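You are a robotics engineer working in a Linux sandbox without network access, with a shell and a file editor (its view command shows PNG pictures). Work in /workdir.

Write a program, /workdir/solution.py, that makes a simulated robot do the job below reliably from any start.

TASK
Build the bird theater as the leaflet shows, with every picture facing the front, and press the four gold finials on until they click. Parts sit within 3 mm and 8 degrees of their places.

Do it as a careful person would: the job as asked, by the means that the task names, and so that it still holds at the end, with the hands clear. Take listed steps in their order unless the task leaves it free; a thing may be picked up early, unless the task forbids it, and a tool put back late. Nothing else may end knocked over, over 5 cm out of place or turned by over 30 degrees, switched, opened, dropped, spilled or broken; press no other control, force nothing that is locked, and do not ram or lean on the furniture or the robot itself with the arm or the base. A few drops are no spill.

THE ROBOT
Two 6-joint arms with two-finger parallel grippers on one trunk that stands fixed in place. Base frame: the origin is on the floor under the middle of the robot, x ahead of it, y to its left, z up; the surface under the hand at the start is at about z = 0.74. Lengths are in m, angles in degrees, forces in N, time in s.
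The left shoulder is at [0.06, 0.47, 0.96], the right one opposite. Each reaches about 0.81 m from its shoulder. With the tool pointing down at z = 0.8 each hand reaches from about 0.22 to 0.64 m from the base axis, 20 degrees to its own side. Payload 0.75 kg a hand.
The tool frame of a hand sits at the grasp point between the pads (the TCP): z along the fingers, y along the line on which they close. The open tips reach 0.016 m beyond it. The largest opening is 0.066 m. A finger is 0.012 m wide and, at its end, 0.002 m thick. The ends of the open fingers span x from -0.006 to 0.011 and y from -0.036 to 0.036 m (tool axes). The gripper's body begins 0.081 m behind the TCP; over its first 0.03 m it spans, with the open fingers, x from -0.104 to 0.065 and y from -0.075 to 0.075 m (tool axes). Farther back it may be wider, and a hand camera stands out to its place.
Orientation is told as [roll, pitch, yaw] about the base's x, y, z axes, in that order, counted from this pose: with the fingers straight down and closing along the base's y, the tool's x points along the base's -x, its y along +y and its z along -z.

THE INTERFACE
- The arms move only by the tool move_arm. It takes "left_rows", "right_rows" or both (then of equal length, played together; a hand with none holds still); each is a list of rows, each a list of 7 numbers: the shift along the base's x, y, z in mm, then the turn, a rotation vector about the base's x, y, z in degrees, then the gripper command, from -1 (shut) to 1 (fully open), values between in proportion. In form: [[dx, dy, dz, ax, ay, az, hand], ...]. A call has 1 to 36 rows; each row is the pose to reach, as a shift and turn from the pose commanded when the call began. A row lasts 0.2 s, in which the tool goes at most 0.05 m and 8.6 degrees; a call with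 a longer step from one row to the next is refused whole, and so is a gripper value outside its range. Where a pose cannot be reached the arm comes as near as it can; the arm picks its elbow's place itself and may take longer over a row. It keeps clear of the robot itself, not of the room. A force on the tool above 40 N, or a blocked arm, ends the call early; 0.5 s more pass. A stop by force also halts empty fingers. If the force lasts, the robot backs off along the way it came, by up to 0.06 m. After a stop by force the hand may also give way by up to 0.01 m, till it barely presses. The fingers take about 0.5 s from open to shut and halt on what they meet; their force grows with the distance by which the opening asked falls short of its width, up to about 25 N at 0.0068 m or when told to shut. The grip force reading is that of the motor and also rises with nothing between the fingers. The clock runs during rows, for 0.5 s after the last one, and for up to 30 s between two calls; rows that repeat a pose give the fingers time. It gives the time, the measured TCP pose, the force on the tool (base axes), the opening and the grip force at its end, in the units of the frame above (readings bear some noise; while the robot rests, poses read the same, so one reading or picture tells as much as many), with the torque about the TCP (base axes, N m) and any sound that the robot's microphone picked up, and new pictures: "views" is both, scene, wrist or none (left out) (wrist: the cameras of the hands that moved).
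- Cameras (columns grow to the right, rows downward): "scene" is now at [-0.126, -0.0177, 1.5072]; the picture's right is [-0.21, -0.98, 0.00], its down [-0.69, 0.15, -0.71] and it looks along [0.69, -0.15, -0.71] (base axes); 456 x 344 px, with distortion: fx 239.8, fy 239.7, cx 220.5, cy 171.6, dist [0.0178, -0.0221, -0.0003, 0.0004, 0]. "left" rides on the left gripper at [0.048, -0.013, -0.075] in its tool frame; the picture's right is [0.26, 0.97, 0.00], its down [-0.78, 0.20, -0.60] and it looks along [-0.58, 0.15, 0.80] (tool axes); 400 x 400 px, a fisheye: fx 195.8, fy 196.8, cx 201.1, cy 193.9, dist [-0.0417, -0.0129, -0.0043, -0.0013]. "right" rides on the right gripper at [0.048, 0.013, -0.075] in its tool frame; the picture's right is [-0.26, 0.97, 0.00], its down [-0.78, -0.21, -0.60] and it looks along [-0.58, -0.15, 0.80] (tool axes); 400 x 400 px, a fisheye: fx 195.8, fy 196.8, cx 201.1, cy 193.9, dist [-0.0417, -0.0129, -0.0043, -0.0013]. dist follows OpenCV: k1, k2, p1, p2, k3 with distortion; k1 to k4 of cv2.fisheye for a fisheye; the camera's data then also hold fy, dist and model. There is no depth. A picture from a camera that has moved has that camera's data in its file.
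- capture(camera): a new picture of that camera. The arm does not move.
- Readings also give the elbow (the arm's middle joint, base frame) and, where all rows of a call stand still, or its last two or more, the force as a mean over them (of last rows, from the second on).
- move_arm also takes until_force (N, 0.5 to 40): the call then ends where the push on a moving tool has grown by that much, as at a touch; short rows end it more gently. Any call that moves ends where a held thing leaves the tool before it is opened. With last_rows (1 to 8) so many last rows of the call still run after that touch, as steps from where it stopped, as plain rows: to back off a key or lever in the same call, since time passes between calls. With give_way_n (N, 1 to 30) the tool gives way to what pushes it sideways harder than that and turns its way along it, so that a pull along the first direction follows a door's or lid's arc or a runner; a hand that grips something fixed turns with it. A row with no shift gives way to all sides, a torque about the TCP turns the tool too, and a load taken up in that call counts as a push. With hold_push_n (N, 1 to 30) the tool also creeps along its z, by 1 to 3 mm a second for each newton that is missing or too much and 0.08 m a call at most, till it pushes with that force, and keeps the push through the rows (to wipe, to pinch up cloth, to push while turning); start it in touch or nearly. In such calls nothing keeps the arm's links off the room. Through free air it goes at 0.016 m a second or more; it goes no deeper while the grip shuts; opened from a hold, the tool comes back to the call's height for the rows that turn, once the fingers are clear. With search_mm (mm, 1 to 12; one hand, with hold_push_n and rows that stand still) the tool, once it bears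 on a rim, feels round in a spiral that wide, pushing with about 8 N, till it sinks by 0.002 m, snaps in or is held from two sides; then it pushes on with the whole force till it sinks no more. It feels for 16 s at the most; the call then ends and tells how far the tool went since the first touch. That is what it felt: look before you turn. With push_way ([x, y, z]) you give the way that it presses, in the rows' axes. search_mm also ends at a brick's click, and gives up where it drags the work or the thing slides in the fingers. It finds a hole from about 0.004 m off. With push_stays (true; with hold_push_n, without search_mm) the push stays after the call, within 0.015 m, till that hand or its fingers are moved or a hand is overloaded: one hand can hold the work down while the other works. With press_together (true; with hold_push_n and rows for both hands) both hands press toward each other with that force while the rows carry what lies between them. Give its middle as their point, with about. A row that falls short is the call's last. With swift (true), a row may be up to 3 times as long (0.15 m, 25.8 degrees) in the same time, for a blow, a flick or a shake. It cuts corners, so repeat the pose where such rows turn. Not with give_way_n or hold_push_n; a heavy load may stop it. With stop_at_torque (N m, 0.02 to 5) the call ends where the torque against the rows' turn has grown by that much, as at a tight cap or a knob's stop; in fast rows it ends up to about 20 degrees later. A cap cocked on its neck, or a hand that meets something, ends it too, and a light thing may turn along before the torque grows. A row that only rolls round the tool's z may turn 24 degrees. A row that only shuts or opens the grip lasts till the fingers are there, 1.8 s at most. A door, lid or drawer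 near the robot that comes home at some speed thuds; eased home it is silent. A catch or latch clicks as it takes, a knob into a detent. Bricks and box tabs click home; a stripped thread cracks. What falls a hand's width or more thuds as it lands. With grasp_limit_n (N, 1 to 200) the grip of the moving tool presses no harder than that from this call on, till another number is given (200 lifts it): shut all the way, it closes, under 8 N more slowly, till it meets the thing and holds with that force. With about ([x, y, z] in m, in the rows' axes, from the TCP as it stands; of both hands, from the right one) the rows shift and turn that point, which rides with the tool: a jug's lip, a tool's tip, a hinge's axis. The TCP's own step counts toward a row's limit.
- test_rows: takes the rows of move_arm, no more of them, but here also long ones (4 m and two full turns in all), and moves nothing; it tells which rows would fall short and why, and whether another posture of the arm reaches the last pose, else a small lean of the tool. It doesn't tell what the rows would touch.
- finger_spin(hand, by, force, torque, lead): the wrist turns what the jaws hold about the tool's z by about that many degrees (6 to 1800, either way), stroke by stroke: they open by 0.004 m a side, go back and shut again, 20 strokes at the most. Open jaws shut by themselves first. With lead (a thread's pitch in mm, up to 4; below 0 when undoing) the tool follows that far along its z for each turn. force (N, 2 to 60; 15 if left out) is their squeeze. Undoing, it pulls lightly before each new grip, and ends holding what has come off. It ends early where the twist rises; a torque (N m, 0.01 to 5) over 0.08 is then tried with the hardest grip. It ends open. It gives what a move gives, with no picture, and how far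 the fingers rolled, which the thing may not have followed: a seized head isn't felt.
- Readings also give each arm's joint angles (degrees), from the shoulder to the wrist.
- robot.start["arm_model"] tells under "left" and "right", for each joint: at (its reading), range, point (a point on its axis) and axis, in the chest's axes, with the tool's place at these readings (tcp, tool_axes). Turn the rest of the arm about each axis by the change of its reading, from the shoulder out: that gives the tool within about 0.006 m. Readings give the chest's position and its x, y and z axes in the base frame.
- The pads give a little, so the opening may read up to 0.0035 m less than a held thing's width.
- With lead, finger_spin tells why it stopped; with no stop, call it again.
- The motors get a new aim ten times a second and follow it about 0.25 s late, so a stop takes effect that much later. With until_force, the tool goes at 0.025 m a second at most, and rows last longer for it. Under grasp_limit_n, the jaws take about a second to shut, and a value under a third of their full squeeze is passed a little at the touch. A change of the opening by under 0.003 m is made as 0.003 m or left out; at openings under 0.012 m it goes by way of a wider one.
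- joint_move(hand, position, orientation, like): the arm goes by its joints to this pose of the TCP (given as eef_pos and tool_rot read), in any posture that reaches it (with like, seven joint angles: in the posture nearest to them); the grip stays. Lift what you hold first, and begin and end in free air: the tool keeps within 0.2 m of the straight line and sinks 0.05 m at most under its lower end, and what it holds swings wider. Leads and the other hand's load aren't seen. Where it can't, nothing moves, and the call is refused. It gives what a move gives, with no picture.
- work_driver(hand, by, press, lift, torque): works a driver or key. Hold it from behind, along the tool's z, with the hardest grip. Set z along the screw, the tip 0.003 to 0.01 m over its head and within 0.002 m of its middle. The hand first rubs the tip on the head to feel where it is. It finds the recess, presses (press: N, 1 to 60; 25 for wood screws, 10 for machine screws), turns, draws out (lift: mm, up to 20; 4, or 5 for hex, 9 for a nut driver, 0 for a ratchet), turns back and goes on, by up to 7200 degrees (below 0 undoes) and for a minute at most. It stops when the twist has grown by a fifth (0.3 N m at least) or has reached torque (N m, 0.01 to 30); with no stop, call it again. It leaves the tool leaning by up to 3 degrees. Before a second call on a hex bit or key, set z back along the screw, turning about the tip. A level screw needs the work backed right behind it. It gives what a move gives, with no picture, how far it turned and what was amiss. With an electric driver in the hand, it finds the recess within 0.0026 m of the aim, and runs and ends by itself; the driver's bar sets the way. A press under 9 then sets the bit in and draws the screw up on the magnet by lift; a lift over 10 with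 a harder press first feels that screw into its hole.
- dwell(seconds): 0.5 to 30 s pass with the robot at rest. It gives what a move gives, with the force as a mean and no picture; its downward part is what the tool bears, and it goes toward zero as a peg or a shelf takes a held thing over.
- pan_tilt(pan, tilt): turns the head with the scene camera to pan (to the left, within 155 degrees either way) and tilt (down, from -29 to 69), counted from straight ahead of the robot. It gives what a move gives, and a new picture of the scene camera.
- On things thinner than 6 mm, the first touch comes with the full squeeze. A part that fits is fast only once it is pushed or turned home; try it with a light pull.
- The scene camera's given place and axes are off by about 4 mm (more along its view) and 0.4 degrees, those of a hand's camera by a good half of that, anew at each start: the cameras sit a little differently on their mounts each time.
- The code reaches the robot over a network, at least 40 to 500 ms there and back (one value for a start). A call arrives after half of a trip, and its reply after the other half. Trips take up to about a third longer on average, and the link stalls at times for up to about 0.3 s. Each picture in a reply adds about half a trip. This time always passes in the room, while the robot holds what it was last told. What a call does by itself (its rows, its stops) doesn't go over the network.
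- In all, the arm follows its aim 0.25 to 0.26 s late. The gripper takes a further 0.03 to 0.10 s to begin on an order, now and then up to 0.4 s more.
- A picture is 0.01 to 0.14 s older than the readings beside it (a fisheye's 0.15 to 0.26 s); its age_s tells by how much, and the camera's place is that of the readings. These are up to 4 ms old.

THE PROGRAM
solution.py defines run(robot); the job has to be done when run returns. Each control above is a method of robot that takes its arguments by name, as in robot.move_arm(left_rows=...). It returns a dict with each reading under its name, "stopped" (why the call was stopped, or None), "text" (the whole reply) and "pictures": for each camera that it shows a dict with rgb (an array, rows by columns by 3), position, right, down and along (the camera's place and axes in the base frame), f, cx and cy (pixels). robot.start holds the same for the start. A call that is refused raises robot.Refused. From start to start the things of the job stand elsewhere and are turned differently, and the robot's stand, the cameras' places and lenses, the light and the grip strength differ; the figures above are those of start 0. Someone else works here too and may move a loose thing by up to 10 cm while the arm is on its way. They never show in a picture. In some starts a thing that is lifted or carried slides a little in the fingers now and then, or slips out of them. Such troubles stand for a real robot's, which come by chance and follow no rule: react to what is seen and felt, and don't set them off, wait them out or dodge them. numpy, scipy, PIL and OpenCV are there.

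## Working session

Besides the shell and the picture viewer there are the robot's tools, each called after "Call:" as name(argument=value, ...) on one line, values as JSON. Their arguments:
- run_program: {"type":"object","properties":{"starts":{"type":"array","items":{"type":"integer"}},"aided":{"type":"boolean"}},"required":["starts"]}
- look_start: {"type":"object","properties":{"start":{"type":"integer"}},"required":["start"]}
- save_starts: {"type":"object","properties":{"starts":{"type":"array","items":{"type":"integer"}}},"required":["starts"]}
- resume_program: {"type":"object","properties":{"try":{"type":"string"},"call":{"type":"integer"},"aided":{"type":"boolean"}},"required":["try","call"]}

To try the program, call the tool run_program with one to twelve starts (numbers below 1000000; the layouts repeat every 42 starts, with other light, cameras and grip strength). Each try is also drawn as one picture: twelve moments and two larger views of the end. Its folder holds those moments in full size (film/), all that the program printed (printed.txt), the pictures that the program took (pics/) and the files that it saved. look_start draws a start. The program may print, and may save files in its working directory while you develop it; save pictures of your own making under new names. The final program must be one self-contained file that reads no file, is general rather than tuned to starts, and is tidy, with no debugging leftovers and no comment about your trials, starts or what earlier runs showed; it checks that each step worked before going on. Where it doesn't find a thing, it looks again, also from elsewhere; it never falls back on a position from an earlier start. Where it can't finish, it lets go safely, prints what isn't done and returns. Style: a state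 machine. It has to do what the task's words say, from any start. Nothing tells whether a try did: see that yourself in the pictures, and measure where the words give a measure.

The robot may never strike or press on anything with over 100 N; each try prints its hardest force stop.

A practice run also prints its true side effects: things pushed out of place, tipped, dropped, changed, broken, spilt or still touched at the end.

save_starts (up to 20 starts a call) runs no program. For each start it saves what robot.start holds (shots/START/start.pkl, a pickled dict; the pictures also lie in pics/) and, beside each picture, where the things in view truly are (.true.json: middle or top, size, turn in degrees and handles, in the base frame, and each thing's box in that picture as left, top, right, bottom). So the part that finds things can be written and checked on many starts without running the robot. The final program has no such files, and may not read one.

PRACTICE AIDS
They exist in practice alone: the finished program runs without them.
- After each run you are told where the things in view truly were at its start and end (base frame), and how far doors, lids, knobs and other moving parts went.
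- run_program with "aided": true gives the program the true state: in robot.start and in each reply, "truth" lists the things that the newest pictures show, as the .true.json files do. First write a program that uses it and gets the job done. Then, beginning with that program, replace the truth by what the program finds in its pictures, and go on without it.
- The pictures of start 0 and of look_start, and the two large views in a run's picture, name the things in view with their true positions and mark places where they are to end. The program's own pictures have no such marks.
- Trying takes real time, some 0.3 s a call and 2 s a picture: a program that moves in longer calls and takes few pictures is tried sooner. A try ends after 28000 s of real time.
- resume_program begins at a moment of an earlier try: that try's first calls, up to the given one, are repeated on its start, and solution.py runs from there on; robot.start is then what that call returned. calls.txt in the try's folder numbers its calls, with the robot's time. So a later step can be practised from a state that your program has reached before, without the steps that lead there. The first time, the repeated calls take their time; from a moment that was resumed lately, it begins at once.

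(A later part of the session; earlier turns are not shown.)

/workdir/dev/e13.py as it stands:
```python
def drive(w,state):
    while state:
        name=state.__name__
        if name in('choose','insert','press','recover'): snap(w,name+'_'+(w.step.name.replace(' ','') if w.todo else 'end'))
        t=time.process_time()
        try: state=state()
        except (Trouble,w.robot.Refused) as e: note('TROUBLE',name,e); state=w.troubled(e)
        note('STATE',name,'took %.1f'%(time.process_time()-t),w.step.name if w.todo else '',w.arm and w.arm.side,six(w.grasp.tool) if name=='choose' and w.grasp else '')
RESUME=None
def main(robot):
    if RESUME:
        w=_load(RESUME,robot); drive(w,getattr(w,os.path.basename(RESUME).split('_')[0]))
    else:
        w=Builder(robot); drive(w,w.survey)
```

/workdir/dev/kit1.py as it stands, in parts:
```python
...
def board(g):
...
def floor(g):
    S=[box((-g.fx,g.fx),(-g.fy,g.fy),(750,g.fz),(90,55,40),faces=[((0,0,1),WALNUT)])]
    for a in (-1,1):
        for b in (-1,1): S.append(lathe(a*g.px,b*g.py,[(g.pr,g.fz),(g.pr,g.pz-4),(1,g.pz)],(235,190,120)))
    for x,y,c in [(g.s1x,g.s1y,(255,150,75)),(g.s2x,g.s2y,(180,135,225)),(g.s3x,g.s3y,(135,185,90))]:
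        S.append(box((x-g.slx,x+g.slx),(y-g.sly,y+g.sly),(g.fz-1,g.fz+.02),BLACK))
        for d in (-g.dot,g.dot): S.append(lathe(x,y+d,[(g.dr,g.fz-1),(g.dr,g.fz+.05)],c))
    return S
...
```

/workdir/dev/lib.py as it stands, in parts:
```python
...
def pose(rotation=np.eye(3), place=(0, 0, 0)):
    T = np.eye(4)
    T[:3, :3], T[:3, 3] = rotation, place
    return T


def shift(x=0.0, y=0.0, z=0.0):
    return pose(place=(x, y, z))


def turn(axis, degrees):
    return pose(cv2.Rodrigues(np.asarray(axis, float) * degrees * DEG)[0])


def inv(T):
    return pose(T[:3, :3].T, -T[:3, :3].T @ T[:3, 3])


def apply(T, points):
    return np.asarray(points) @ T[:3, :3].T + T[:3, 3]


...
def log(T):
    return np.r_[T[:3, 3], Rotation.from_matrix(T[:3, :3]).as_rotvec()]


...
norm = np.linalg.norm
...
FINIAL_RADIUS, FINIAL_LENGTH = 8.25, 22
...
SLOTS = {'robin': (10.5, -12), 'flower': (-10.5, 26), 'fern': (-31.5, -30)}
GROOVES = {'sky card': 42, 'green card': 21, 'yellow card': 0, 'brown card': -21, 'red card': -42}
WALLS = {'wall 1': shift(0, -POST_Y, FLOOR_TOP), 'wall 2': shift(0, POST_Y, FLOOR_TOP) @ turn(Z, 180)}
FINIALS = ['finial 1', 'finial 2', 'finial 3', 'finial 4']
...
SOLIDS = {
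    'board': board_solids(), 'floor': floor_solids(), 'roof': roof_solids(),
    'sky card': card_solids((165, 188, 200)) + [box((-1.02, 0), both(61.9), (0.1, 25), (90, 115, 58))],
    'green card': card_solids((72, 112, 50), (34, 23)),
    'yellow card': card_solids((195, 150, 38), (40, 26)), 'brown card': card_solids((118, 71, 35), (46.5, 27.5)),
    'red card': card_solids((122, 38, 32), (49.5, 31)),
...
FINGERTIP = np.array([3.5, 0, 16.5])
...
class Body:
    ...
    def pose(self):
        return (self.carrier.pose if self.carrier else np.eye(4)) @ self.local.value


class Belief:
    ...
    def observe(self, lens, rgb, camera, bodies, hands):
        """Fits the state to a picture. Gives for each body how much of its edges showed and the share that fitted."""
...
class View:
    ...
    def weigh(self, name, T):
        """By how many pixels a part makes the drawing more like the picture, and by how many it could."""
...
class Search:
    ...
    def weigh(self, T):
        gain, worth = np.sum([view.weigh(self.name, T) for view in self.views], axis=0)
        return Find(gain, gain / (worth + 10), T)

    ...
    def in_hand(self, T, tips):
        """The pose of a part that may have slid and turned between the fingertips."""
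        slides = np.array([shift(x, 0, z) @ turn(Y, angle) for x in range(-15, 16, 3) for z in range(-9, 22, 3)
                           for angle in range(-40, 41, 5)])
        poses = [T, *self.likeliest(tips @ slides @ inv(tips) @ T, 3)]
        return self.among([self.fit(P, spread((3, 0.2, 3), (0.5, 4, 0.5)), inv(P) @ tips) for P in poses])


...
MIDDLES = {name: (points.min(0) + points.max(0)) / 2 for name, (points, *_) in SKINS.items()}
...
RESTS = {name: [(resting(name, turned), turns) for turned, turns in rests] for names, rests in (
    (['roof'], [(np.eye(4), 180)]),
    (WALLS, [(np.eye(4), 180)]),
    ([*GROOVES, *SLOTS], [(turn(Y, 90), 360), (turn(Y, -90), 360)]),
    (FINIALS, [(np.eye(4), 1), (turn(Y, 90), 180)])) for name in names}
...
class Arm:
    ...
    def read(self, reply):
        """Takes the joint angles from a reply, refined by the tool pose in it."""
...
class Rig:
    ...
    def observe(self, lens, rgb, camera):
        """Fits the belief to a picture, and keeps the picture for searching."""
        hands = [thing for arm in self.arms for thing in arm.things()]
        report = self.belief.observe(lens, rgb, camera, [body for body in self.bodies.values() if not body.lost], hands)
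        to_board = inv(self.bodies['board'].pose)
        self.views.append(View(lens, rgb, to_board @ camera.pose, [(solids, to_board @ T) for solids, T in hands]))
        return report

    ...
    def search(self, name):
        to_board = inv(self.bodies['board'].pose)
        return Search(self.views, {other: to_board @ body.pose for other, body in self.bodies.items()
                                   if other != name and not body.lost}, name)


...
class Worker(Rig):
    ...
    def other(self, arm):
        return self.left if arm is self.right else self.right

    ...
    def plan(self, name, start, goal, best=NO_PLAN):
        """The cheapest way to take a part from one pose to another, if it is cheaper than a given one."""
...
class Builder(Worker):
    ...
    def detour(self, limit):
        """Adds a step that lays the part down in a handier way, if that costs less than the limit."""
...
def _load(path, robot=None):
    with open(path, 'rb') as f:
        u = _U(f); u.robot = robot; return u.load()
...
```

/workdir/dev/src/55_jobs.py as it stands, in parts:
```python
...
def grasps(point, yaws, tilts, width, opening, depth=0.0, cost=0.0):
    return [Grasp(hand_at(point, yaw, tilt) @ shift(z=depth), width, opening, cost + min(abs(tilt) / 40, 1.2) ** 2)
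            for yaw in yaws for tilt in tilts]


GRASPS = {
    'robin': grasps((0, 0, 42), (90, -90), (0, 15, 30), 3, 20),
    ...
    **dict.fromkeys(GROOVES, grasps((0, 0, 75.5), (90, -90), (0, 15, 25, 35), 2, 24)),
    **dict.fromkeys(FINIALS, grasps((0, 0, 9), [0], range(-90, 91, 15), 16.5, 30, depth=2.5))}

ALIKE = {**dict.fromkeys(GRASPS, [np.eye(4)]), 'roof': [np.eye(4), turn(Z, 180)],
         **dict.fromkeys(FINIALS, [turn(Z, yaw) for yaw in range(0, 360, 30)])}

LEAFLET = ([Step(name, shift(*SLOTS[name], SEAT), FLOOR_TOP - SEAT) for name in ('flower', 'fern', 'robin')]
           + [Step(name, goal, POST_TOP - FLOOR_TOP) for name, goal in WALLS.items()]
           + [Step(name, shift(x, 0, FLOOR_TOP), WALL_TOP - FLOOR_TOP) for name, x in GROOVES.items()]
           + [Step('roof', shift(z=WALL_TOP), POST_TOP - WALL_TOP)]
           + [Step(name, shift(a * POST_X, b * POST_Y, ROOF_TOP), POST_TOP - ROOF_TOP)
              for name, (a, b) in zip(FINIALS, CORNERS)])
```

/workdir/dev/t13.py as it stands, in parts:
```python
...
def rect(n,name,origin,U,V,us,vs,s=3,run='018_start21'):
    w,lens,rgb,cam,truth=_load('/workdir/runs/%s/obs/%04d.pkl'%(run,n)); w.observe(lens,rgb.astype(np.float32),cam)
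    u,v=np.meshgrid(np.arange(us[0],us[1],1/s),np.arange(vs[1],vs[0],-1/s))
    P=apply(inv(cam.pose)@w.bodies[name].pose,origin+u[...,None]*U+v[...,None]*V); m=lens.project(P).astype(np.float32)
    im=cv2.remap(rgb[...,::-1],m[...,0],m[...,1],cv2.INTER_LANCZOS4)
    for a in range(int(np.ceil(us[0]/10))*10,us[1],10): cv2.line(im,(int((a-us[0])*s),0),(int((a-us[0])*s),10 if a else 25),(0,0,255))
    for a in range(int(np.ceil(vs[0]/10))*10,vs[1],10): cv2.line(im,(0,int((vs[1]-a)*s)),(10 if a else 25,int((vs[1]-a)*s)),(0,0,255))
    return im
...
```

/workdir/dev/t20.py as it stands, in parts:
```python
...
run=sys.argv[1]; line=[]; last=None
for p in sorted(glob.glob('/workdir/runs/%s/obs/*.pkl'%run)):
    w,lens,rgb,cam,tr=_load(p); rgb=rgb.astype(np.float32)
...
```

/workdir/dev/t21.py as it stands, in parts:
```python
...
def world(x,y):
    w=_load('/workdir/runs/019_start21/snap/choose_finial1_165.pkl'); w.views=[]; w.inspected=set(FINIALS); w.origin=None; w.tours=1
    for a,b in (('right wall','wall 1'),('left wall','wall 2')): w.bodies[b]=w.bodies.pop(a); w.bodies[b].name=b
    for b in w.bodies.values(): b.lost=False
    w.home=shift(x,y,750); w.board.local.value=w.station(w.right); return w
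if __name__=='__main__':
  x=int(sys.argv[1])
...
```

```bash
cd /workdir/runs; python3 - <<'E'
import pickle, numpy as np
np.set_printoptions(precision=1,suppress=True,linewidth=200)
L=pickle.load(open('023_start15/log.pkl','rb'))
for a,b in ((447,458),(546,557),(589,598)):
  for n,k,kw,r in L[a-1:b]:
    if 'right_eef_pos' in r: print(n,k,np.array(r['right_eef_pos'])*1000,r['right_tool_rot'],r['right_ft_force'],r.get('heard',''))
  print()
E
```

```text
447 move_arm [345.7 -33.9 899.5] [-1.4, -1.8, 63.9] [1.3, 1.0, -1.0] 
448 move_arm [346.4 -33.8 896.4] [-1.6, -2.1, 63.9] [2.3, 3.9, 2.2] 
449 move_arm [346.4 -33.6 896.2] [-1.5, -2.2, 64.0] [1.8, 3.6, 9.4] 
450 move_arm [346.4 -33.7 896.2] [-1.6, -2.1, 64.0] [0.4, 0.4, 10.0] 
451 move_arm [346.3 -34.  896.1] [-1.6, -2.1, 64.0] [1.7, 2.0, 12.8] 
452 move_arm [346.3 -34.  896. ] [-1.5, -2.1, 64.0] [0.4, 0.0, 13.5] 
453 move_arm [346.1 -34.3 895.9] [-1.5, -2.0, 64.0] [1.0, 1.9, 16.8] 
454 move_arm [346.9 -35.5 895.2] [-1.6, -1.8, 64.0] [-1.8, -3.4, 15.6] 
455 move_arm [347.  -35.2 895.2] [-1.6, -1.9, 64.0] [1.9, 1.8, 20.2] 
456 move_arm [347.3 -35.  895.6] [-1.6, -2.0, 64.0] [4.0, 5.5, 26.1] 
457 move_arm [347.6 -35.2 896.7] [-1.6, -2.1, 63.9] [-1.0, -0.3, 4.1] 
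458 move_arm [346.3 -35.8 930.9] [-1.5, -1.8, 63.5] [-2.5, -1.2, -3.1] 

546 move_arm [ 458.  -168.2  898.9] [-2.0, -1.7, 34.0] [2.8, 1.9, 0.1] 
547 move_arm [ 458.5 -167.7  894.8] [-1.9, -2.0, 34.1] [4.2, 2.9, 3.8] 
548 move_arm [ 458.3 -167.6  894.7] [-1.9, -2.0, 34.1] [-2.9, -1.9, 5.1] 
549 move_arm [ 458.6 -167.3  894.5] [-1.9, -2.1, 34.1] [4.3, 4.1, 14.0] 
550 move_arm [ 458.6 -167.5  894.5] [-1.9, -2.1, 34.1] [0.7, 1.6, 12.9] 
551 move_arm [ 458.3 -167.4  894.4] [-1.8, -2.1, 34.1] [2.8, 2.6, 14.6] 
552 move_arm [ 458.3 -167.4  894.3] [-1.9, -2.0, 34.1] [-0.2, -0.6, 15.2] 
553 move_arm [ 457.9 -167.3  894. ] [-1.8, -2.0, 34.1] [0.9, 1.9, 15.7] 
554 move_arm [ 457.2 -166.7  893.5] [-1.9, -1.9, 34.2] [1.2, 0.8, 18.1] 
555 move_arm [ 457.2 -166.7  893.5] [-1.9, -1.9, 34.2] [1.6, 1.8, 20.6] 
556 move_arm [ 457.6 -167.2  894.9] [-2.0, -2.0, 34.2] [-3.0, -2.6, 0.5] 
557 move_arm [ 457.3 -168.4  931. ] [-2.0, -2.0, 34.0] [-1.6, -0.4, -0.7] 

589 move_arm [ 459.1 -169.1  897.3] [-1.7, -2.3, 34.1] [-2.1, -1.2, -1.3] 
590 move_arm [ 458.9 -169.3  895. ] [-1.8, -2.3, 34.2] [-5.9, -5.1, -1.8] 
591 move_arm [ 458.7 -169.5  894.7] [-1.8, -2.2, 34.2] [0.2, 0.2, 5.7] 
592 move_arm [ 458.7 -169.2  894.6] [-1.7, -2.3, 34.2] [-1.6, -1.4, 10.2] 
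593 move_arm [ 458.8 -169.3  894.5] [-1.7, -2.2, 34.2] [2.1, 1.1, 12.2] 
594 move_arm [ 458.9 -169.3  893.9] [-1.7, -2.3, 34.2] [2.4, 2.5, 15.6] 
595 move_arm [ 458.3 -169.6  894. ] [-1.7, -2.1, 34.2] [-1.6, -1.2, 14.0] 
596 move_arm [ 458.8 -169.3  893.4] [-1.7, -2.2, 34.2] [5.3, 2.9, 19.4] snap
597 move_arm [ 458.9 -169.3  893.7] [-1.7, -2.3, 34.2] [-1.0, -0.4, 0.9] 
598 move_arm [ 458.6 -170.4  929.3] [-1.9, -2.0, 33.6] [1.5, 0.7, 0.0] 
```

```bash
cd /workdir/dev; cat > tr.py <<'E'
import pickle, sys, numpy as np
# tr.py RUN NAME FROM TO : true poses of a thing at the captures between two calls
L=pickle.load(open('/workdir/runs/%s/log.pkl'%sys.argv[1],'rb')); seen=None
for n,k,kw,r in L:
    if int(sys.argv[3])<=n<=int(sys.argv[4]) and k in('capture','pan_tilt'):
        s=[([round(v*1000) for v in t['centre']],round(t['yaw']),t['tilt']) for t in r.get('truth') or [] if sys.argv[2] in t['name']]
        if s!=seen and s: print(n,s)
        seen=s or seen
E
python3 tr.py 023_start15 sky 170 215; python3 tr.py 023_start22 wall 115 160;  python3 - <<'E'
import pickle, numpy as np
np.set_printoptions(precision=1,suppress=True,linewidth=200)
L=pickle.load(open('/workdir/runs/023_start22/log.pkl','rb'))
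for n,k,kw,r in L[125:138]:
    if 'left_eef_pos' in r: print(n,k,np.array(r['left_eef_pos'])*1000,r['left_tool_rot'],r['left_ft_force'],r['left_opening'],r['left_finger_force'],[([round(v*1000) for v in t['centre']]) for t in r.get('truth') or [] if 'wall' in t['name']])
E
```

```text
172 [([441, 42, 914], -89, 1)]
173 [([441, 42, 915], -89, 1)]
175 [([440, 42, 892], -90, 1)]
187 [([441, 40, 806], -90, 0)]
199 [([440, 41, 909], -90, 0)]
202 [([440, 41, 898], -90, 0)]
214 [([440, 40, 806], -90, 0)]
115 [([516, 220, 793], -180, 0), ([396, -145, 807], 90, 0)]
121 [([393, -14, 916], -90, 0), ([396, -145, 807], 90, 0)]
124 [([395, -14, 902], -90, 0), ([396, -145, 807], 90, 0)]
125 [([395, -14, 903], -90, 0), ([396, -145, 807], 90, 0)]
139 [([396, -15, 807], -90, 0), ([396, -146, 807], 90, 0)]
126 move_arm [387.9 -12.7 950.6] [-0.6, 30.4, -178.4] [-2.3, 6.7, -3.1] 0.0153 28.0 [[395, -14, 901], [396, -145, 807]]
127 move_arm [388.2 -12.6 940.4] [-0.9, 30.0, -178.9] [-0.9, 4.1, -4.0] 0.0153 28.5 [[395, -13, 890], [396, -145, 807]]
128 move_arm [387.7 -12.9 934.1] [-1.1, 30.1, -179.2] [2.2, -2.7, 1.8] 0.0153 27.9 [[395, -13, 884], [396, -145, 807]]
129 move_arm [387.5 -13.4 919.9] [-1.0, 30.1, -179.3] [1.1, -1.5, 2.8] 0.0153 27.9 [[395, -14, 870], [396, -145, 807]]
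130 move_arm [386.8 -13.5 903.1] [-1.0, 30.1, -179.3] [0.8, -1.6, 2.6] 0.0151 27.7 [[395, -14, 848], [396, -145, 807]]
131 move_arm [386.6 -13.1 887.8] [-0.8, 30.1, -179.3] [0.5, -1.7, 1.8] 0.0151 28.1 [[394, -14, 832], [396, -145, 807]]
132 move_arm [386.7 -13.1 871.5] [-1.0, 30.0, -179.0] [1.6, -1.2, 2.2] 0.0151 27.5 [[394, -14, 816], [396, -145, 807]]
133 move_arm [387.3 -14.  862.3] [-0.9, 30.7, -179.1] [-2.2, -0.6, 12.8] 0.0151 27.4 [[395, -14, 807], [396, -146, 807]]
134 move_arm [388.3 -14.3 862. ] [-0.6, 30.5, -178.8] [-0.4, 0.2, 4.9] 0.0151 28.0 [[396, -15, 807], [396, -146, 807]]
135 move_arm [388.8 -14.5 860.5] [-0.4, 31.3, -178.9] [-7.2, 9.8, 19.9] 0.0153 28.1 [[396, -15, 807], [396, -146, 807]]
136 move_arm [390.1 -14.4 858.8] [0.0, 31.1, -178.7] [-6.9, 13.7, 15.2] 0.0153 28.4 [[396, -15, 807], [396, -146, 807]]
137 move_arm [388.3 -13.  850. ] [-0.8, 30.5, -179.0] [3.7, -8.2, -2.3] 0.0264 0.1 [[396, -15, 807], [396, -146, 807]]
138 move_arm [388.2 -12.3 895.3] [-0.9, 30.5, -179.0] [0.9, -1.4, -0.1] 0.0264 0.0 [[396, -15, 807], [396, -146, 807]]
```

```bash
cd /workdir/dev; cat > slides.py <<'E'
import pickle, sys, numpy as np
from scipy.spatial.transform import Rotation as R
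np.set_printoptions(precision=1,suppress=True,linewidth=200)
# slides.py RUN... : jumps of held things relative to the tool, and things that moved by themselves
for run in sys.argv[1:]:
    L=pickle.load(open('/workdir/runs/%s/log.pkl'%run,'rb')); prev={}; print(run); lastr=None; pos={}
    for n,k,kw,r in L:
        if 'left_eef_pos' not in r or not r.get('truth'): continue
        T=r['truth']; fl=[t for t in T if t['name']=='theater floor']
        for s in ('left','right'):
            p=np.array(r[s+'_eef_pos'])*1000; M=R.from_euler('xyz',r[s+'_tool_rot'],degrees=True).as_matrix()
            if r[s+'_finger_force']<12: prev.pop(s,None); continue
            c=[t for t in T if 'board' not in t['name'] and 'floor' not in t['name'] and 'leaflet' not in t['name']]
            if s in prev: c=[t for t in c if t['name']==prev[s][0]]
            if not c: continue
            t=min(c,key=lambda t:np.linalg.norm(np.array(t['centre'])*1000-p+[0,0,40*('card' in t['name'] or 'wall' in t['name'])]))
            rel=M.T@(np.array(t['centre'])*1000-p)
            if np.linalg.norm(rel)>75 and s not in prev: continue
            if s in prev and np.linalg.norm(rel-prev[s][1])>2.8 and r[s+'_opening']>0.0003:
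                print('  ',n,'%.0fs'%r['t'],s,t['name'],'jump',M@(rel-prev[s][1]),'tilt',prev[s][2],'->',t['tilt'],'dz tool %.0f'%(p[2]-prev[s][3]),'open %.1f'%(r[s+'_opening']*1000),r['stopped'] or '')
            prev[s]=(t['name'],rel,t['tilt'],p[2])
E
python3 slides.py 023_start15 023_start22 023_start14 023_start0 | cut -c1-150 | head -90
```

```text
023_start15
   23 73s left brown leaf card jump [-1.4 -2.2  1.4] tilt 0 -> 0 dz tool -0 open 17.8 
   37 105s right purple flower cutout jump [ 1.8 -2.6 -1.5] tilt 1 -> 0 dz tool 4 open 2.1 
   59 149s right fern cutout jump [ 0.7 -3.5 -1.6] tilt 0 -> 0 dz tool 3 open 2.1 
   104 239s right grooved wall jump [-0.4 -3.5 -5.4] tilt 0 -> 1 dz tool 104 open 15.2 
   133 300s right gold finial jump [ 1.7 -2.1 -1.1] tilt 86 -> 86 dz tool 1 open 25.9 
   146 328s left grooved wall jump [ 4.2 -6.  -0.1] tilt 1 -> 1 dz tool 104 open 15.3 
   171 376s left sky card jump [ 3.9 -3.2  1.2] tilt 0 -> 1 dz tool 86 open 0.8 
   174 379s left sky card jump [-1.1  0.6 -6.1] tilt 1 -> 1 dz tool -16 open 0.8 
   223 480s left green hedge card jump [ 4.7 -6.7  1. ] tilt 0 -> 0 dz tool 87 open 0.8 
   248 530s left yellow leaf card jump [ 1.9 -3.5  0.3] tilt 0 -> 0 dz tool 87 open 0.8 
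   274 578s left brown leaf card jump [ 3.4 -7.7 -5.2] tilt 0 -> 0 dz tool 88 open 0.8 
   300 631s left red curtain card jump [ 2.4 -1.4 -0.6] tilt 1 -> 1 dz tool 88 open 0.8 
   329 694s right theater roof jump [-1.  -3.4 -6.2] tilt 0 -> 0 dz tool 111 open 17.0 
   382 854s right gold finial jump [-6.  -9.7 -2.4] tilt 0 -> 1 dz tool 106 open 15.3 
   425 932s right gold finial jump [  6.3 -15.2  -6.6] tilt 86 -> 5 dz tool 108 open 15.3 
   518 1090s right gold finial jump [ 9.1 -6.4  8.9] tilt 86 -> 4 dz tool -30 open 15.3 
023_start22
   91 228s right grooved wall jump [ 1.5 -1.8 -1.8] tilt 0 -> 1 dz tool 106 open 15.3 
   118 288s left grooved wall jump [ -0.7   0.6 -12.6] tilt 0 -> 0 dz tool 30 open 15.3 
   119 296s left grooved wall jump [ 1.4 -3.5 -0.4] tilt 0 -> 38 dz tool 135 open 15.3 
   120 301s left grooved wall jump [-1.6 -5.6 -1.8] tilt 38 -> 0 dz tool -25 open 15.3 
   130 318s left grooved wall jump [ 0.7  0.1 -5.2] tilt 1 -> 1 dz tool -17 open 15.1 
023_start14
   125 319s right grooved wall jump [ 2.1 -2.3  0.5] tilt 1 -> 1 dz tool 107 open 15.1 
   165 413s left grooved wall jump [ 0.5  3.2 -1.1] tilt 0 -> 0 dz tool 107 open 15.1 
   270 644s left brown leaf card jump [ 0.9  2.3 -1.6] tilt 2 -> 1 dz tool 92 open 0.8 
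   366 882s right gold finial jump [ 1.  -4.3 -1.9] tilt 1 -> 0 dz tool 110 open 15.1 
   394 949s right gold finial jump [ 1.6 12.9 13.5] tilt 86 -> 4 dz tool 78 open 15.4 
   408 977s right gold finial jump [ 2.1 -1.7  4.8] tilt 3 -> 6 dz tool -4 open 13.8 
   486 1130s right gold finial jump [-12.8   9.8  -3.5] tilt 86 -> 4 dz tool 99 open 15.1 
   532 1223s right gold finial jump [-13.1  10.1  -0.4] tilt 86 -> 4 dz tool 97 open 15.4 
023_start0
   22 80s right purple flower cutout jump [-1.8 -3.3 -1.7] tilt 0 -> 0 dz tool 5 open 2.4 
   113 289s right grooved wall jump [ 0.3 -3.1 -0.6] tilt 0 -> 1 dz tool 107 open 15.4 
   153 382s left grooved wall jump [6.9 2.4 4.6] tilt 0 -> 1 dz tool 102 open 15.4 
   181 442s left sky card jump [ 4.8 -0.1 -0.6] tilt 0 -> 1 dz tool 88 open 1.0 
   205 494s left green hedge card jump [ 6.4 -0.7 -0.5] tilt 0 -> 0 dz tool 89 open 1.0 
   229 544s left yellow leaf card jump [ 5.1 -0.1 -0.9] tilt 1 -> 1 dz tool 89 open 1.0 
   256 602s left brown leaf card jump [ 6.2 -1.9 -1.6] tilt 0 -> 0 dz tool 90 open 1.0 
   282 657s left red curtain card jump [ 2.7 -1.6 -1.4] tilt 1 -> 1 dz tool 89 open 1.0 
   352 837s right gold finial jump [ 2.6 -4.5 -1.7] tilt 1 -> 1 dz tool 107 open 15.4 
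   378 891s right gold finial jump [-0.1 -3.3  0.5] tilt 0 -> 1 dz tool 106 open 15.4 
   442 1038s right gold finial jump [-2.4 -3.  -0. ] tilt 86 -> 86 dz tool -7 open 15.4 
   463 1096s right gold finial jump [12.1 -1.4  9.5] tilt 87 -> 1 dz tool -26 open 15.4 
```

```bash
cd /workdir/dev; cat > moved.py <<'E'
import pickle, sys, numpy as np
np.set_printoptions(precision=0,suppress=True,linewidth=200)
# moved.py RUN... : things that changed place while no hand was gripping
for run in sys.argv[1:]:
    L=pickle.load(open('/workdir/runs/%s/log.pkl'%run,'rb')); print(run); prev=None
    for n,k,kw,r in L:
        if 'left_eef_pos' not in r or not r.get('truth'): continue
        T=r['truth']; grip=[s for s in('left','right') if r[s+'_finger_force']>12]
        if prev and len(grip)<2 and len(prev[1])<2:
            for name in {t['name'] for t in T}:
                a=[np.array(t['centre'])*1000 for t in prev[0] if t['name']==name]; b=[t for t in T if t['name']==name]
                if len(a)!=len(b): continue
                for t in b:
                    c=np.array(t['centre'])*1000; d=min(a,key=lambda p:np.linalg.norm(p-c))
                    near=[s for s in grip if np.linalg.norm(np.array(r[s+'_eef_pos'])*1000-c)<75]
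                    if np.linalg.norm(c-d)>6 and not near and k=='move_arm': print('  ',n,'%.0fs'%r['t'],name,d,'->',c,'yaw',t['yaw'],'tilt',t['tilt'],grip,prev[1])
        prev=(T,grip)
E
python3 moved.py 023_start15 023_start22 023_start14 023_start0 | cut -c1-150 | head -40
```

```text
023_start15
023_start22
023_start14
023_start0
```

```bash
cd /workdir/dev; export OMP_NUM_THREADS=1; cat > t22.py <<'E'
# in-hand refinding, offline: pairs of looks with a held part
from lib import *
from lib import _load
import glob, os, sys, time, copy
TN={'robin':'robin','flower':'flower','fern':'fern','roof':'roof','sky card':'sky','green card':'green','yellow card':'yellow','brown card':'brown','red card':'red c'}
def tname(n): return TN.get(n,'wall' if 'wall' in n else 'finial')
def err(w,part,truth):
    fl=[t for t in truth if t['name']=='theater floor']
    if not fl: return np.full(3,np.nan)
    pts=apply(part.pose,np.vstack([s.corners for s in SOLIDS[part.name]])); c=apply(part.pose,MIDDLES[part.name])
    c=c-apply(w.floor.pose,(0,0,57.5))
    ts=[(np.array(t['centre'])-fl[0]['centre'])*1000 for t in truth if tname(part.name) in t['name']]
    return c-min(ts,key=lambda t:norm(t-c)) if ts else np.full(3,np.nan)
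def pairs(run):
    fs=sorted(glob.glob('/workdir/runs/%s/obs/*.pkl'%run)); ns=[int(os.path.basename(f)[:4]) for f in fs]
    want=[int(l[1:].split()[0]) for l in open('/workdir/runs/%s/out.txt'%run) if 'CONFIRM' in l and ' held ' in l]
    for n in want:
        a,b=[_load('/workdir/runs/%s/obs/%04d.pkl'%(run,k)) for k in (n-1,n)]
        yield n,a,b
def replay(a,b,slide=0,angle=0):
    w=copy.deepcopy(a[0],{id(l):l for l in (a[0].left.lens,a[0].right.lens,a[0].head_lens)}); arm=w.arm; part=arm.held; w.views=[]
    tips=arm.pose@shift(*FINGERTIP)
    T=shift(z=slide)@tips@turn(Y,angle)@inv(tips)@part.pose; part.local.value=inv(arm.pose)@T
    reps=[]
    for o,cam in((a,w.other(arm)),(b,arm)): reps.append(w.observe(cam.lens,o[2].astype(np.float32),cam.camera)[part.name])
    return w,arm,part,np.array(reps)
if __name__=='__main__':
  for run in sys.argv[1:]:
    for n,a,b in pairs(run):
        out=[]
        for slide in (0,7,14):
            w,arm,part,reps=replay(a,b,slide)
            e0=err(w,part,b[4]); tb=inv(w.board.pose); s=w.search(part.name); t=time.time()
            p0=s.weigh(tb@part.pose).presence; e=reps[:,0]@reps[:,1]/(reps[:,0].sum()+3)
            f=s.in_hand(tb@part.pose,tb@arm.pose@shift(*FINGERTIP)); part.local.value=inv(tb@arm.pose)@f.pose
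            out.append('%5.1f e%.2f p%.2f ->%5.1f/%3.1f p%.2f'%(e0[2],e,p0,err(w,part,b[4])[2],norm(err(w,part,b[4])[:2]),f.presence))
        print(run[4:],n,'%-11s'%part.name,' | '.join(out),'%.1fs'%(time.time()-t),flush=True)
E
(python3 t22.py 023_start22 023_start0 > /tmp/a.txt 2>&1 &  python3 t22.py 023_start15 > /tmp/b.txt 2>&1; wait); cat /tmp/a.txt /tmp/b.txt | awk 'NR%2==0'| cut -c6-150
```

```text
22 27 flower       -0.1 e0.69 p0.64 -> -0.8/0.4 p0.63 |   6.8 e0.37 p0.42 -> -0.5/0.4 p0.64 |  14.2 e0.05 p0.16 -> -0.6/0.4 p0.65 1.5s
22 48 fern         -0.8 e0.69 p0.65 -> -0.2/0.3 p0.65 |   5.7 e0.42 p0.60 -> -0.8/0.4 p0.64 |  13.4 e0.22 p0.51 -> -0.5/0.3 p0.65 1.5s
22 72 robin        -0.8 e0.55 p0.53 -> -1.7/1.3 p0.54 |   6.3 e0.38 p0.42 -> -1.4/1.6 p0.54 |  13.5 e0.34 p0.42 -> -2.1/1.5 p0.53 1.5s
22 96 wall 2       -0.6 e0.63 p0.40 -> -0.7/0.3 p0.40 |   6.0 e0.32 p0.28 -> -0.7/0.2 p0.40 |  13.1 e0.29 p0.15 -> -0.6/0.3 p0.39 1.9s
22 125 wall 1       12.4 e0.30 p0.22 ->  1.3/2.3 p0.36 |  19.4 e0.27 p0.15 -> 11.1/13.3 p0.27 |  26.5 e0.22 p0.09 -> 11.5/13.3 p0.27 1.7s
0 27 flower       -0.6 e0.77 p0.71 -> -0.8/0.5 p0.70 |   6.3 e0.38 p0.40 -> -0.7/0.5 p0.71 |  13.5 e0.21 p0.09 -> -0.7/0.5 p0.71 1.5s
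0 50 fern          0.7 e0.72 p0.72 ->  0.9/0.5 p0.72 |   6.8 e0.37 p0.64 ->  0.9/0.5 p0.72 |  14.2 e0.20 p0.47 ->  1.3/0.5 p0.73 1.6s
0 73 robin        -1.5 e0.74 p0.67 -> -2.8/1.5 p0.66 |   5.6 e0.55 p0.59 -> -1.2/2.0 p0.68 |  12.6 e0.40 p0.47 -> -0.9/2.4 p0.66 1.6s
0 118 wall 2       -0.6 e0.55 p0.29 -> -0.5/0.7 p0.29 |   6.5 e0.19 p0.23 -> -0.4/0.6 p0.29 |  13.5 e0.10 p0.14 -> 11.8/0.9 p0.18 2.3s
0 158 wall 1        0.0 e0.51 p0.21 ->  0.1/0.8 p0.21 |   6.9 e0.23 p0.11 ->  6.2/7.4 p0.19 |  14.1 e0.13 p-0.03 ->  7.3/14.2 p0.21 2.2s
0 186 sky card     -0.1 e0.57 p0.83 -> -0.2/0.5 p0.83 |   6.7 e0.39 p0.63 -> -0.0/0.4 p0.83 |  13.9 e0.25 p0.35 -> -0.1/0.4 p0.82 1.5s
0 210 green card   -0.4 e0.58 p0.78 -> -0.5/0.9 p0.78 |   6.7 e0.19 p0.51 -> -0.5/0.9 p0.78 |  13.7 e0.20 p0.26 -> -0.4/0.9 p0.78 2.0s
0 234 yellow card  -0.2 e0.51 p0.76 -> -0.4/1.0 p0.75 |   7.0 e0.18 p0.50 -> -0.3/1.0 p0.76 |  14.0 e0.17 p0.30 ->  0.0/0.9 p0.76 2.1s
0 261 brown card   -0.0 e0.46 p0.55 -> -0.2/0.5 p0.54 |   4.5 e0.22 p0.38 -> -0.8/0.1 p0.55 |  14.1 e0.16 p0.06 -> -0.5/0.3 p0.55 1.8s
0 287 red card     -0.7 e0.46 p0.37 -> -1.1/0.7 p0.38 |   6.6 e0.15 p0.18 -> -1.1/0.8 p0.38 |  13.5 e0.10 p-0.09 -> -1.1/0.8 p0.38 2.0s
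0 326 roof         -0.5 e0.73 p0.40 -> -0.5/0.8 p0.40 |   2.5 e0.42 p0.37 -> -0.5/0.6 p0.41 |  13.3 e0.04 p0.16 -> -0.4/0.8 p0.41 2.1s
0 357 finial 4      0.3 e0.38 p0.46 ->  1.4/1.3 p0.50 |   7.5 e0.02 p0.04 ->  1.6/1.5 p0.50 |  14.5 e0.00 p-0.31 ->  2.8/3.3 p0.46 1.8s
0 383 finial 3      0.1 e0.48 p0.63 -> -0.1/0.9 p0.62 |   7.0 e0.14 p0.30 ->  0.8/0.3 p0.64 |  14.2 e0.05 p-0.03 ->  0.6/0.5 p0.64 1.6s
0 405 finial 1     -0.0 e0.33 p0.39 ->  0.2/0.4 p0.39 |   6.8 e0.01 p0.10 ->  2.8/3.5 p0.41 |  13.8 e0.05 p-0.19 ->  1.7/2.9 p0.43 2.0s
0 465 finial 2     -0.7 e0.63 p0.63 ->  0.9/0.6 p0.65 |   0.7 e0.55 p0.61 ->  0.0/1.3 p0.65 |  13.5 e0.05 p-0.25 ->  0.3/1.0 p0.65 2.0s
15 39 flower       -0.9 e0.69 p0.63 -> -0.9/0.8 p0.64 |   0.2 e0.63 p0.63 -> -1.1/0.7 p0.65 |  13.4 e0.14 p0.06 -> -1.1/0.6 p0.61 1.5s
15 61 fern         -0.6 e0.68 p0.68 -> -0.7/0.6 p0.69 |   3.2 e0.41 p0.60 -> -0.7/0.6 p0.68 |  15.7 e0.22 p0.42 -> -0.8/0.5 p0.67 1.5s
15 85 robin        -0.8 e0.68 p0.46 -> -0.8/2.7 p0.46 |   2.6 e0.54 p0.43 ->  0.4/2.5 p0.47 |  12.5 e0.34 p0.32 -> 10.5/2.3 p0.32 1.6s
15 106 wall 2        0.2 e0.46 p0.36 -> -0.1/1.2 p0.37 |   5.1 e0.31 p0.29 -> -0.1/1.2 p0.36 |  17.8 e0.06 p0.02 -> 16.7/1.5 p0.04 2.4s
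15 148 wall 1       -0.1 e0.49 p0.35 -> -0.0/1.3 p0.35 |   0.1 e0.49 p0.36 ->  0.0/1.3 p0.35 |   7.2 e0.29 p0.29 -> -0.2/2.1 p0.36 1.9s
15 173 sky card     -0.9 e0.62 p0.85 -> -0.9/0.5 p0.85 |  -0.7 e0.63 p0.85 -> -0.8/0.4 p0.85 |   8.1 e0.36 p0.51 -> -0.8/0.3 p0.85 1.5s
15 200 sky card     -0.6 e0.61 p0.85 -> -0.7/0.9 p0.85 |   8.3 e0.35 p0.50 -> -0.7/0.8 p0.85 |  17.3 e0.30 p0.19 -> -0.7/0.6 p0.84 1.8s
15 225 green card   -0.4 e0.63 p0.77 -> -0.3/1.1 p0.77 |  -0.3 e0.63 p0.77 -> -0.4/0.7 p0.77 |  11.9 e0.24 p0.24 -> -0.6/0.9 p0.76 1.7s
15 250 yellow card   0.0 e0.54 p0.73 -> -0.0/1.4 p0.73 |   0.2 e0.54 p0.73 ->  0.0/1.3 p0.73 |  11.5 e0.35 p0.40 ->  0.7/0.2 p0.69 2.0s
15 276 brown card    0.2 e0.47 p0.58 -> -0.1/0.6 p0.59 |  10.7 e0.30 p0.20 -> -0.1/0.8 p0.56 |  19.5 e0.21 p-0.09 -> -0.1/1.1 p0.59 1.7s
15 302 red card      0.0 e0.48 p0.37 -> -0.2/0.9 p0.38 |   0.1 e0.48 p0.37 -> -0.2/0.8 p0.38 |   7.8 e0.32 p0.20 ->  0.4/0.3 p0.34 2.1s
15 331 roof         -1.2 e0.59 p0.23 -> -1.7/0.4 p0.23 |  -1.2 e0.59 p0.23 -> -2.0/0.2 p0.23 |  -1.2 e0.59 p0.22 -> -1.9/0.4 p0.22 2.5s
15 384 finial 3      0.4 e0.38 p0.64 ->  0.2/0.7 p0.65 |   4.2 e0.28 p0.53 ->  1.2/0.3 p0.65 |  14.3 e0.01 p-0.11 ->  5.5/5.6 p0.64 1.9s
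15 427 finial 4      1.0 e0.39 p0.03 ->  4.5/12.9 p0.21 |   1.1 e0.37 p0.03 ->  4.3/13.2 p0.21 |  14.2 e0.02 p-0.46 ->  3.3/8.4 p0.21 1.7s
15 471 finial 4     -0.4 e0.55 p0.73 -> -0.5/0.9 p0.73 |   4.7 e0.37 p0.65 ->  2.8/0.6 p0.71 |  14.3 e0.08 p0.01 -> 10.2/5.3 p0.68 2.2s
15 520 finial 1      0.3 e0.56 p0.46 ->  1.8/4.0 p0.49 |   0.7 e0.50 p0.46 ->  1.8/3.8 p0.50 |  13.5 e0.09 p0.03 ->  1.5/2.9 p0.49 1.7s
15 569 finial 1      0.4 e0.29 p0.40 ->  0.5/1.9 p0.46 |   5.7 e0.26 p0.28 ->  1.6/3.5 p0.41 |  14.4 e0.02 p-0.17 ->  1.9/3.2 p0.39 1.9s
```

```bash
cd /workdir/dev; cat t21.py; python3 - <<'E'
import json,glob,numpy as np,pickle
rows=[]
for s in range(42):
    T={}
    for f in glob.glob('/workdir/shots/%d/**/*.true.json'%s,recursive=True):
        d=json.load(open(f)); d=d if isinstance(d,list) else d.get('things',d)
        for t in d: T[(t['name'],tuple(t['centre']))]=t
    fl=[t for t in T.values() if t['name']=='theater floor']
    if not fl: print(s,'no floor'); continue
    c=np.array(fl[0]['centre'])
    fs=[(*np.round((np.array(t['centre'])-c)[:2]*1000).astype(int).tolist(),int(t['yaw']),t['tilt']) for t in T.values() if 'finial' in t['name']]
    ro=[(*np.round((np.array(t['centre'])-c)[:2]*1000).astype(int).tolist(),int(t['yaw'])) for t in T.values() if 'roof' in t['name']]
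    rows.append((s,c,fs,ro)); print(s,(c[:2]*1000).round().astype(int),len(fs),[f[:3] for f in fs if f[3]>45],ro if ro and ro[0][:2]!=(65,-200) else '')
pickle.dump(rows,open('/workdir/w/layouts.pkl','wb'))
E
```

```text
from lib import *
from lib import _load
def world(x,y):
    w=_load('/workdir/runs/019_start21/snap/choose_finial1_165.pkl'); w.views=[]; w.inspected=set(FINIALS); w.origin=None; w.tours=1
    for a,b in (('right wall','wall 1'),('left wall','wall 2')): w.bodies[b]=w.bodies.pop(a); w.bodies[b].name=b
    for b in w.bodies.values(): b.lost=False
    w.home=shift(x,y,750); w.board.local.value=w.station(w.right); return w
if __name__=='__main__':
  x=int(sys.argv[1])
  w=world(x,0); print(w.board.pose[:3,3])
  for k in (1,2,3): w.bodies[FINIALS[k]].lost=True
  for post in range(4):
    out=[]; t0=time.time()
    for yaw in [None]+list(range(0,360,30)):
        w.todo=[LEAFLET[-4+post]._replace(name='finial 1')]
        w.bodies['finial 1'].local.value=shift(-48,-180)@(np.eye(4) if yaw is None else turn(Z,yaw)@RESTS['finial 1'][1][0])
        p=w.plan('finial 1',w.bodies['finial 1'].pose,w.goal)
        s='%s:%.1f'%(yaw,p.cost)+('' if p.arm is None else '%s%s%d'%(p.arm.side[0],'S' if p.board is not None else '',np.arccos(-p.grasp.tool[2,2])/DEG))
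        if p.cost>5 and post in(0,3):
            t=time.time(); d=w.detour(p.cost-2); s+='>%s/%.0fs'%(d and (round(np.arctan2(*w.step.goal[1::-1,2])/DEG) if w.step.goal[2,2]<.5 else 'st'),time.time()-t)
        out.append(s)
    print(post,' '.join(out),'%.0fs'%(time.time()-t0),flush=True)
0 [495 -80] 4 [(-28, -173, -131)] 
1 [545 -30] 3 [(-41, -107, 69), (-39, -164, 78)] [(87, -318, 2)]
2 [445 -30] 4 [(-65, -273, -36)] 
3 [495 -80] 4 [] [(64, -217, -170)]
4 [495  20] 4 [(-66, -237, -166)] 
5 [445  70] 4 [(-53, -159, 82), (-65, -213, -14)] 
6 [445 -30] 4 [(-63, -135, 165)] 
7 [495  20] 3 [(-62, -110, -91)] 
8 [495  20] 4 [(-34, -172, 135)] 
9 [ 495 -130] 4 [] 
10 [495 -80] 4 [(-33, -223, -64), (-40, -271, 43)] 
11 [445 -80] 4 [(-56, -185, 150), (-38, -259, -178)] 
12 [495  70] 4 [] 
13 [545  70] 4 [(-34, -204, -164)] 
14 [595  20] 4 [(-53, -111, 84), (-54, -187, -77), (-58, -278, -69)] 
15 [445  70] 4 [(-68, -108, -102), (-66, -226, 108), (-52, -288, -21)] [(88, -292, 94)]
16 [445 -30] 4 [] 
17 [545  20] 4 [(-43, -134, -146), (-28, -184, 14)] 
18 [445 -80] 4 [(-66, -127, -16)] 
19 [545 -30] 4 [(-50, -110, 31), (-40, -155, 53)] 
20 [445 -80] 4 [(-66, -267, 176)] 
21 [ 395 -130] 4 [] 
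22 [395 -80] 4 [(-38, -116, 8), (-49, -191, -113), (-35, -228, -145)] 
23 [395 -80] 4 [(-35, -137, 105)] 
24 [445 -80] 4 [(-67, -189, 19)] 
25 [495  20] 4 [(-44, -155, 94), (-28, -190, -102)] [(79, -217, 2)]
26 [445  20] 4 [] 
27 [495  70] 4 [] 
28 [495  20] 4 [(-28, -267, -142)] 
29 [495 -80] 4 [(-60, -233, -134)] 
30 [395 -80] 4 [(-36, -281, 4)] 
31 [ 545 -130] 4 [(-62, -123, -78)] 
32 [445  70] 4 [] 
33 [595  20] 4 [] [(72, -189, 8)]
34 [545  70] 4 [(-67, -109, -71)] 
35 [395  20] 4 [(-63, -119, -180), (-44, -188, -97)] 
36 [395  70] 4 [(-46, -135, 54)] 
37 [545 -80] 3 [(-46, -188, 140)] 
38 [495  20] 4 [(-41, -108, 115), (-30, -230, 105)] 
39 [445 -30] 4 [(-53, -236, 157)] 
40 [545  20] 4 [(-65, -282, -132)] 
41 [445  70] 4 [(-43, -132, -32)] 
```

```bash
cd /workdir/dev; export OMP_NUM_THREADS=1; cp -r src src_ctx5; python3 - <<'E'
import re
p='src/55_jobs.py'; s=open(p).read()
s=s.replace("""    **dict.fromkeys(FINIALS, grasps((0, 0, 9), [0], range(-90, 91, 15), 16.5, 30, depth=2.5))}
""","""    **dict.fromkeys(FINIALS, grasps((0, 0, 9), [0], range(-90, 91, 15), 16.5, 30, depth=2.5) + END_TO_END)}
""")
s=s.replace("""GRASPS = {""","""END_TO_END = [grasp._replace(tool=shift(z=FINIAL_LENGTH / 2) @ turn(X, 90) @ grasp.tool)
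              for grasp in grasps((0, 0, 0), (0, 180), [0], FINIAL_LENGTH, 33, depth=2, cost=1.5)]
GRASPS = {""")
s=s.replace("[turn(Z, yaw) for yaw in range(0, 360, 30)])}","[turn(Z, yaw) for yaw in range(0, 360, 15)])}")
open(p,'w').write(s)
E
./mk e13.py; cat > t23.py <<'E'
from t21 import *
def label(p): return '-' if p.arm is None else '%.1f%s%s'%(p.cost,'e' if p.grasp.width>20 else 'n','S' if p.board is not None else '')
x=int(sys.argv[1]); w=world(x,0); print(w.board.pose[:3,3])
for k in (1,2,3): w.bodies[FINIALS[k]].lost=True
for px,py in((-41,-107),(-66,-108),(-50,-122)):
    out=[]; t0=time.time()
    for yaw in range(0,360,30):
        w.todo=[LEAFLET[-1]._replace(name='finial 1')]
        w.bodies['finial 1'].local.value=shift(px,py)@turn(Z,yaw+7)@RESTS['finial 1'][1][0]
        p=w.plan('finial 1',w.bodies['finial 1'].pose,w.goal); s='%d:%s'%(yaw,label(p))
        if p.cost>5:
            d=w.detour(p.cost-2); s+='>'+(label(w.plan('finial 1',w.bodies['finial 1'].pose,w.goal)) if d else 'NONE')
        out.append(s)
    print((px,py),' '.join(out),'%.0fs'%(time.time()-t0),flush=True)
E
(timeout 570 python3 t23.py 445 > /tmp/a.txt 2>&1 & timeout 570 python3 t23.py 595 > /tmp/b.txt 2>&1; wait); cat /tmp/a.txt /tmp/b.txt
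```

```text
[ 400. -110.  750.]
(-41, -107) 0:->2.5e 30:->2.8e 60:->NONE 90:->NONE 120:->NONE 150:->3.0e 180:->2.5e 210:->2.8e 240:3.6n 270:3.1n 300:3.1n 330:->3.0e 295s
[ 460. -176.  750.]
(-41, -107) 0:->2.5e 30:->2.8e 60:->NONE 90:->NONE 120:->5.2eS 150:->2.7e 180:->2.5e 210:6.2nS>NONE 240:3.4n 270:3.0n 300:3.1n 330:->2.7e 274s
(-66, -108) 0:->2.5e 30:->2.7e 60:->NONE 90:->NONE 120:->5.3eS 150:->2.7e 180:5.5nS>NONE 210:->2.7e 240:3.2n 270:3.0n 300:3.2n 330:->2.7e 280s
```

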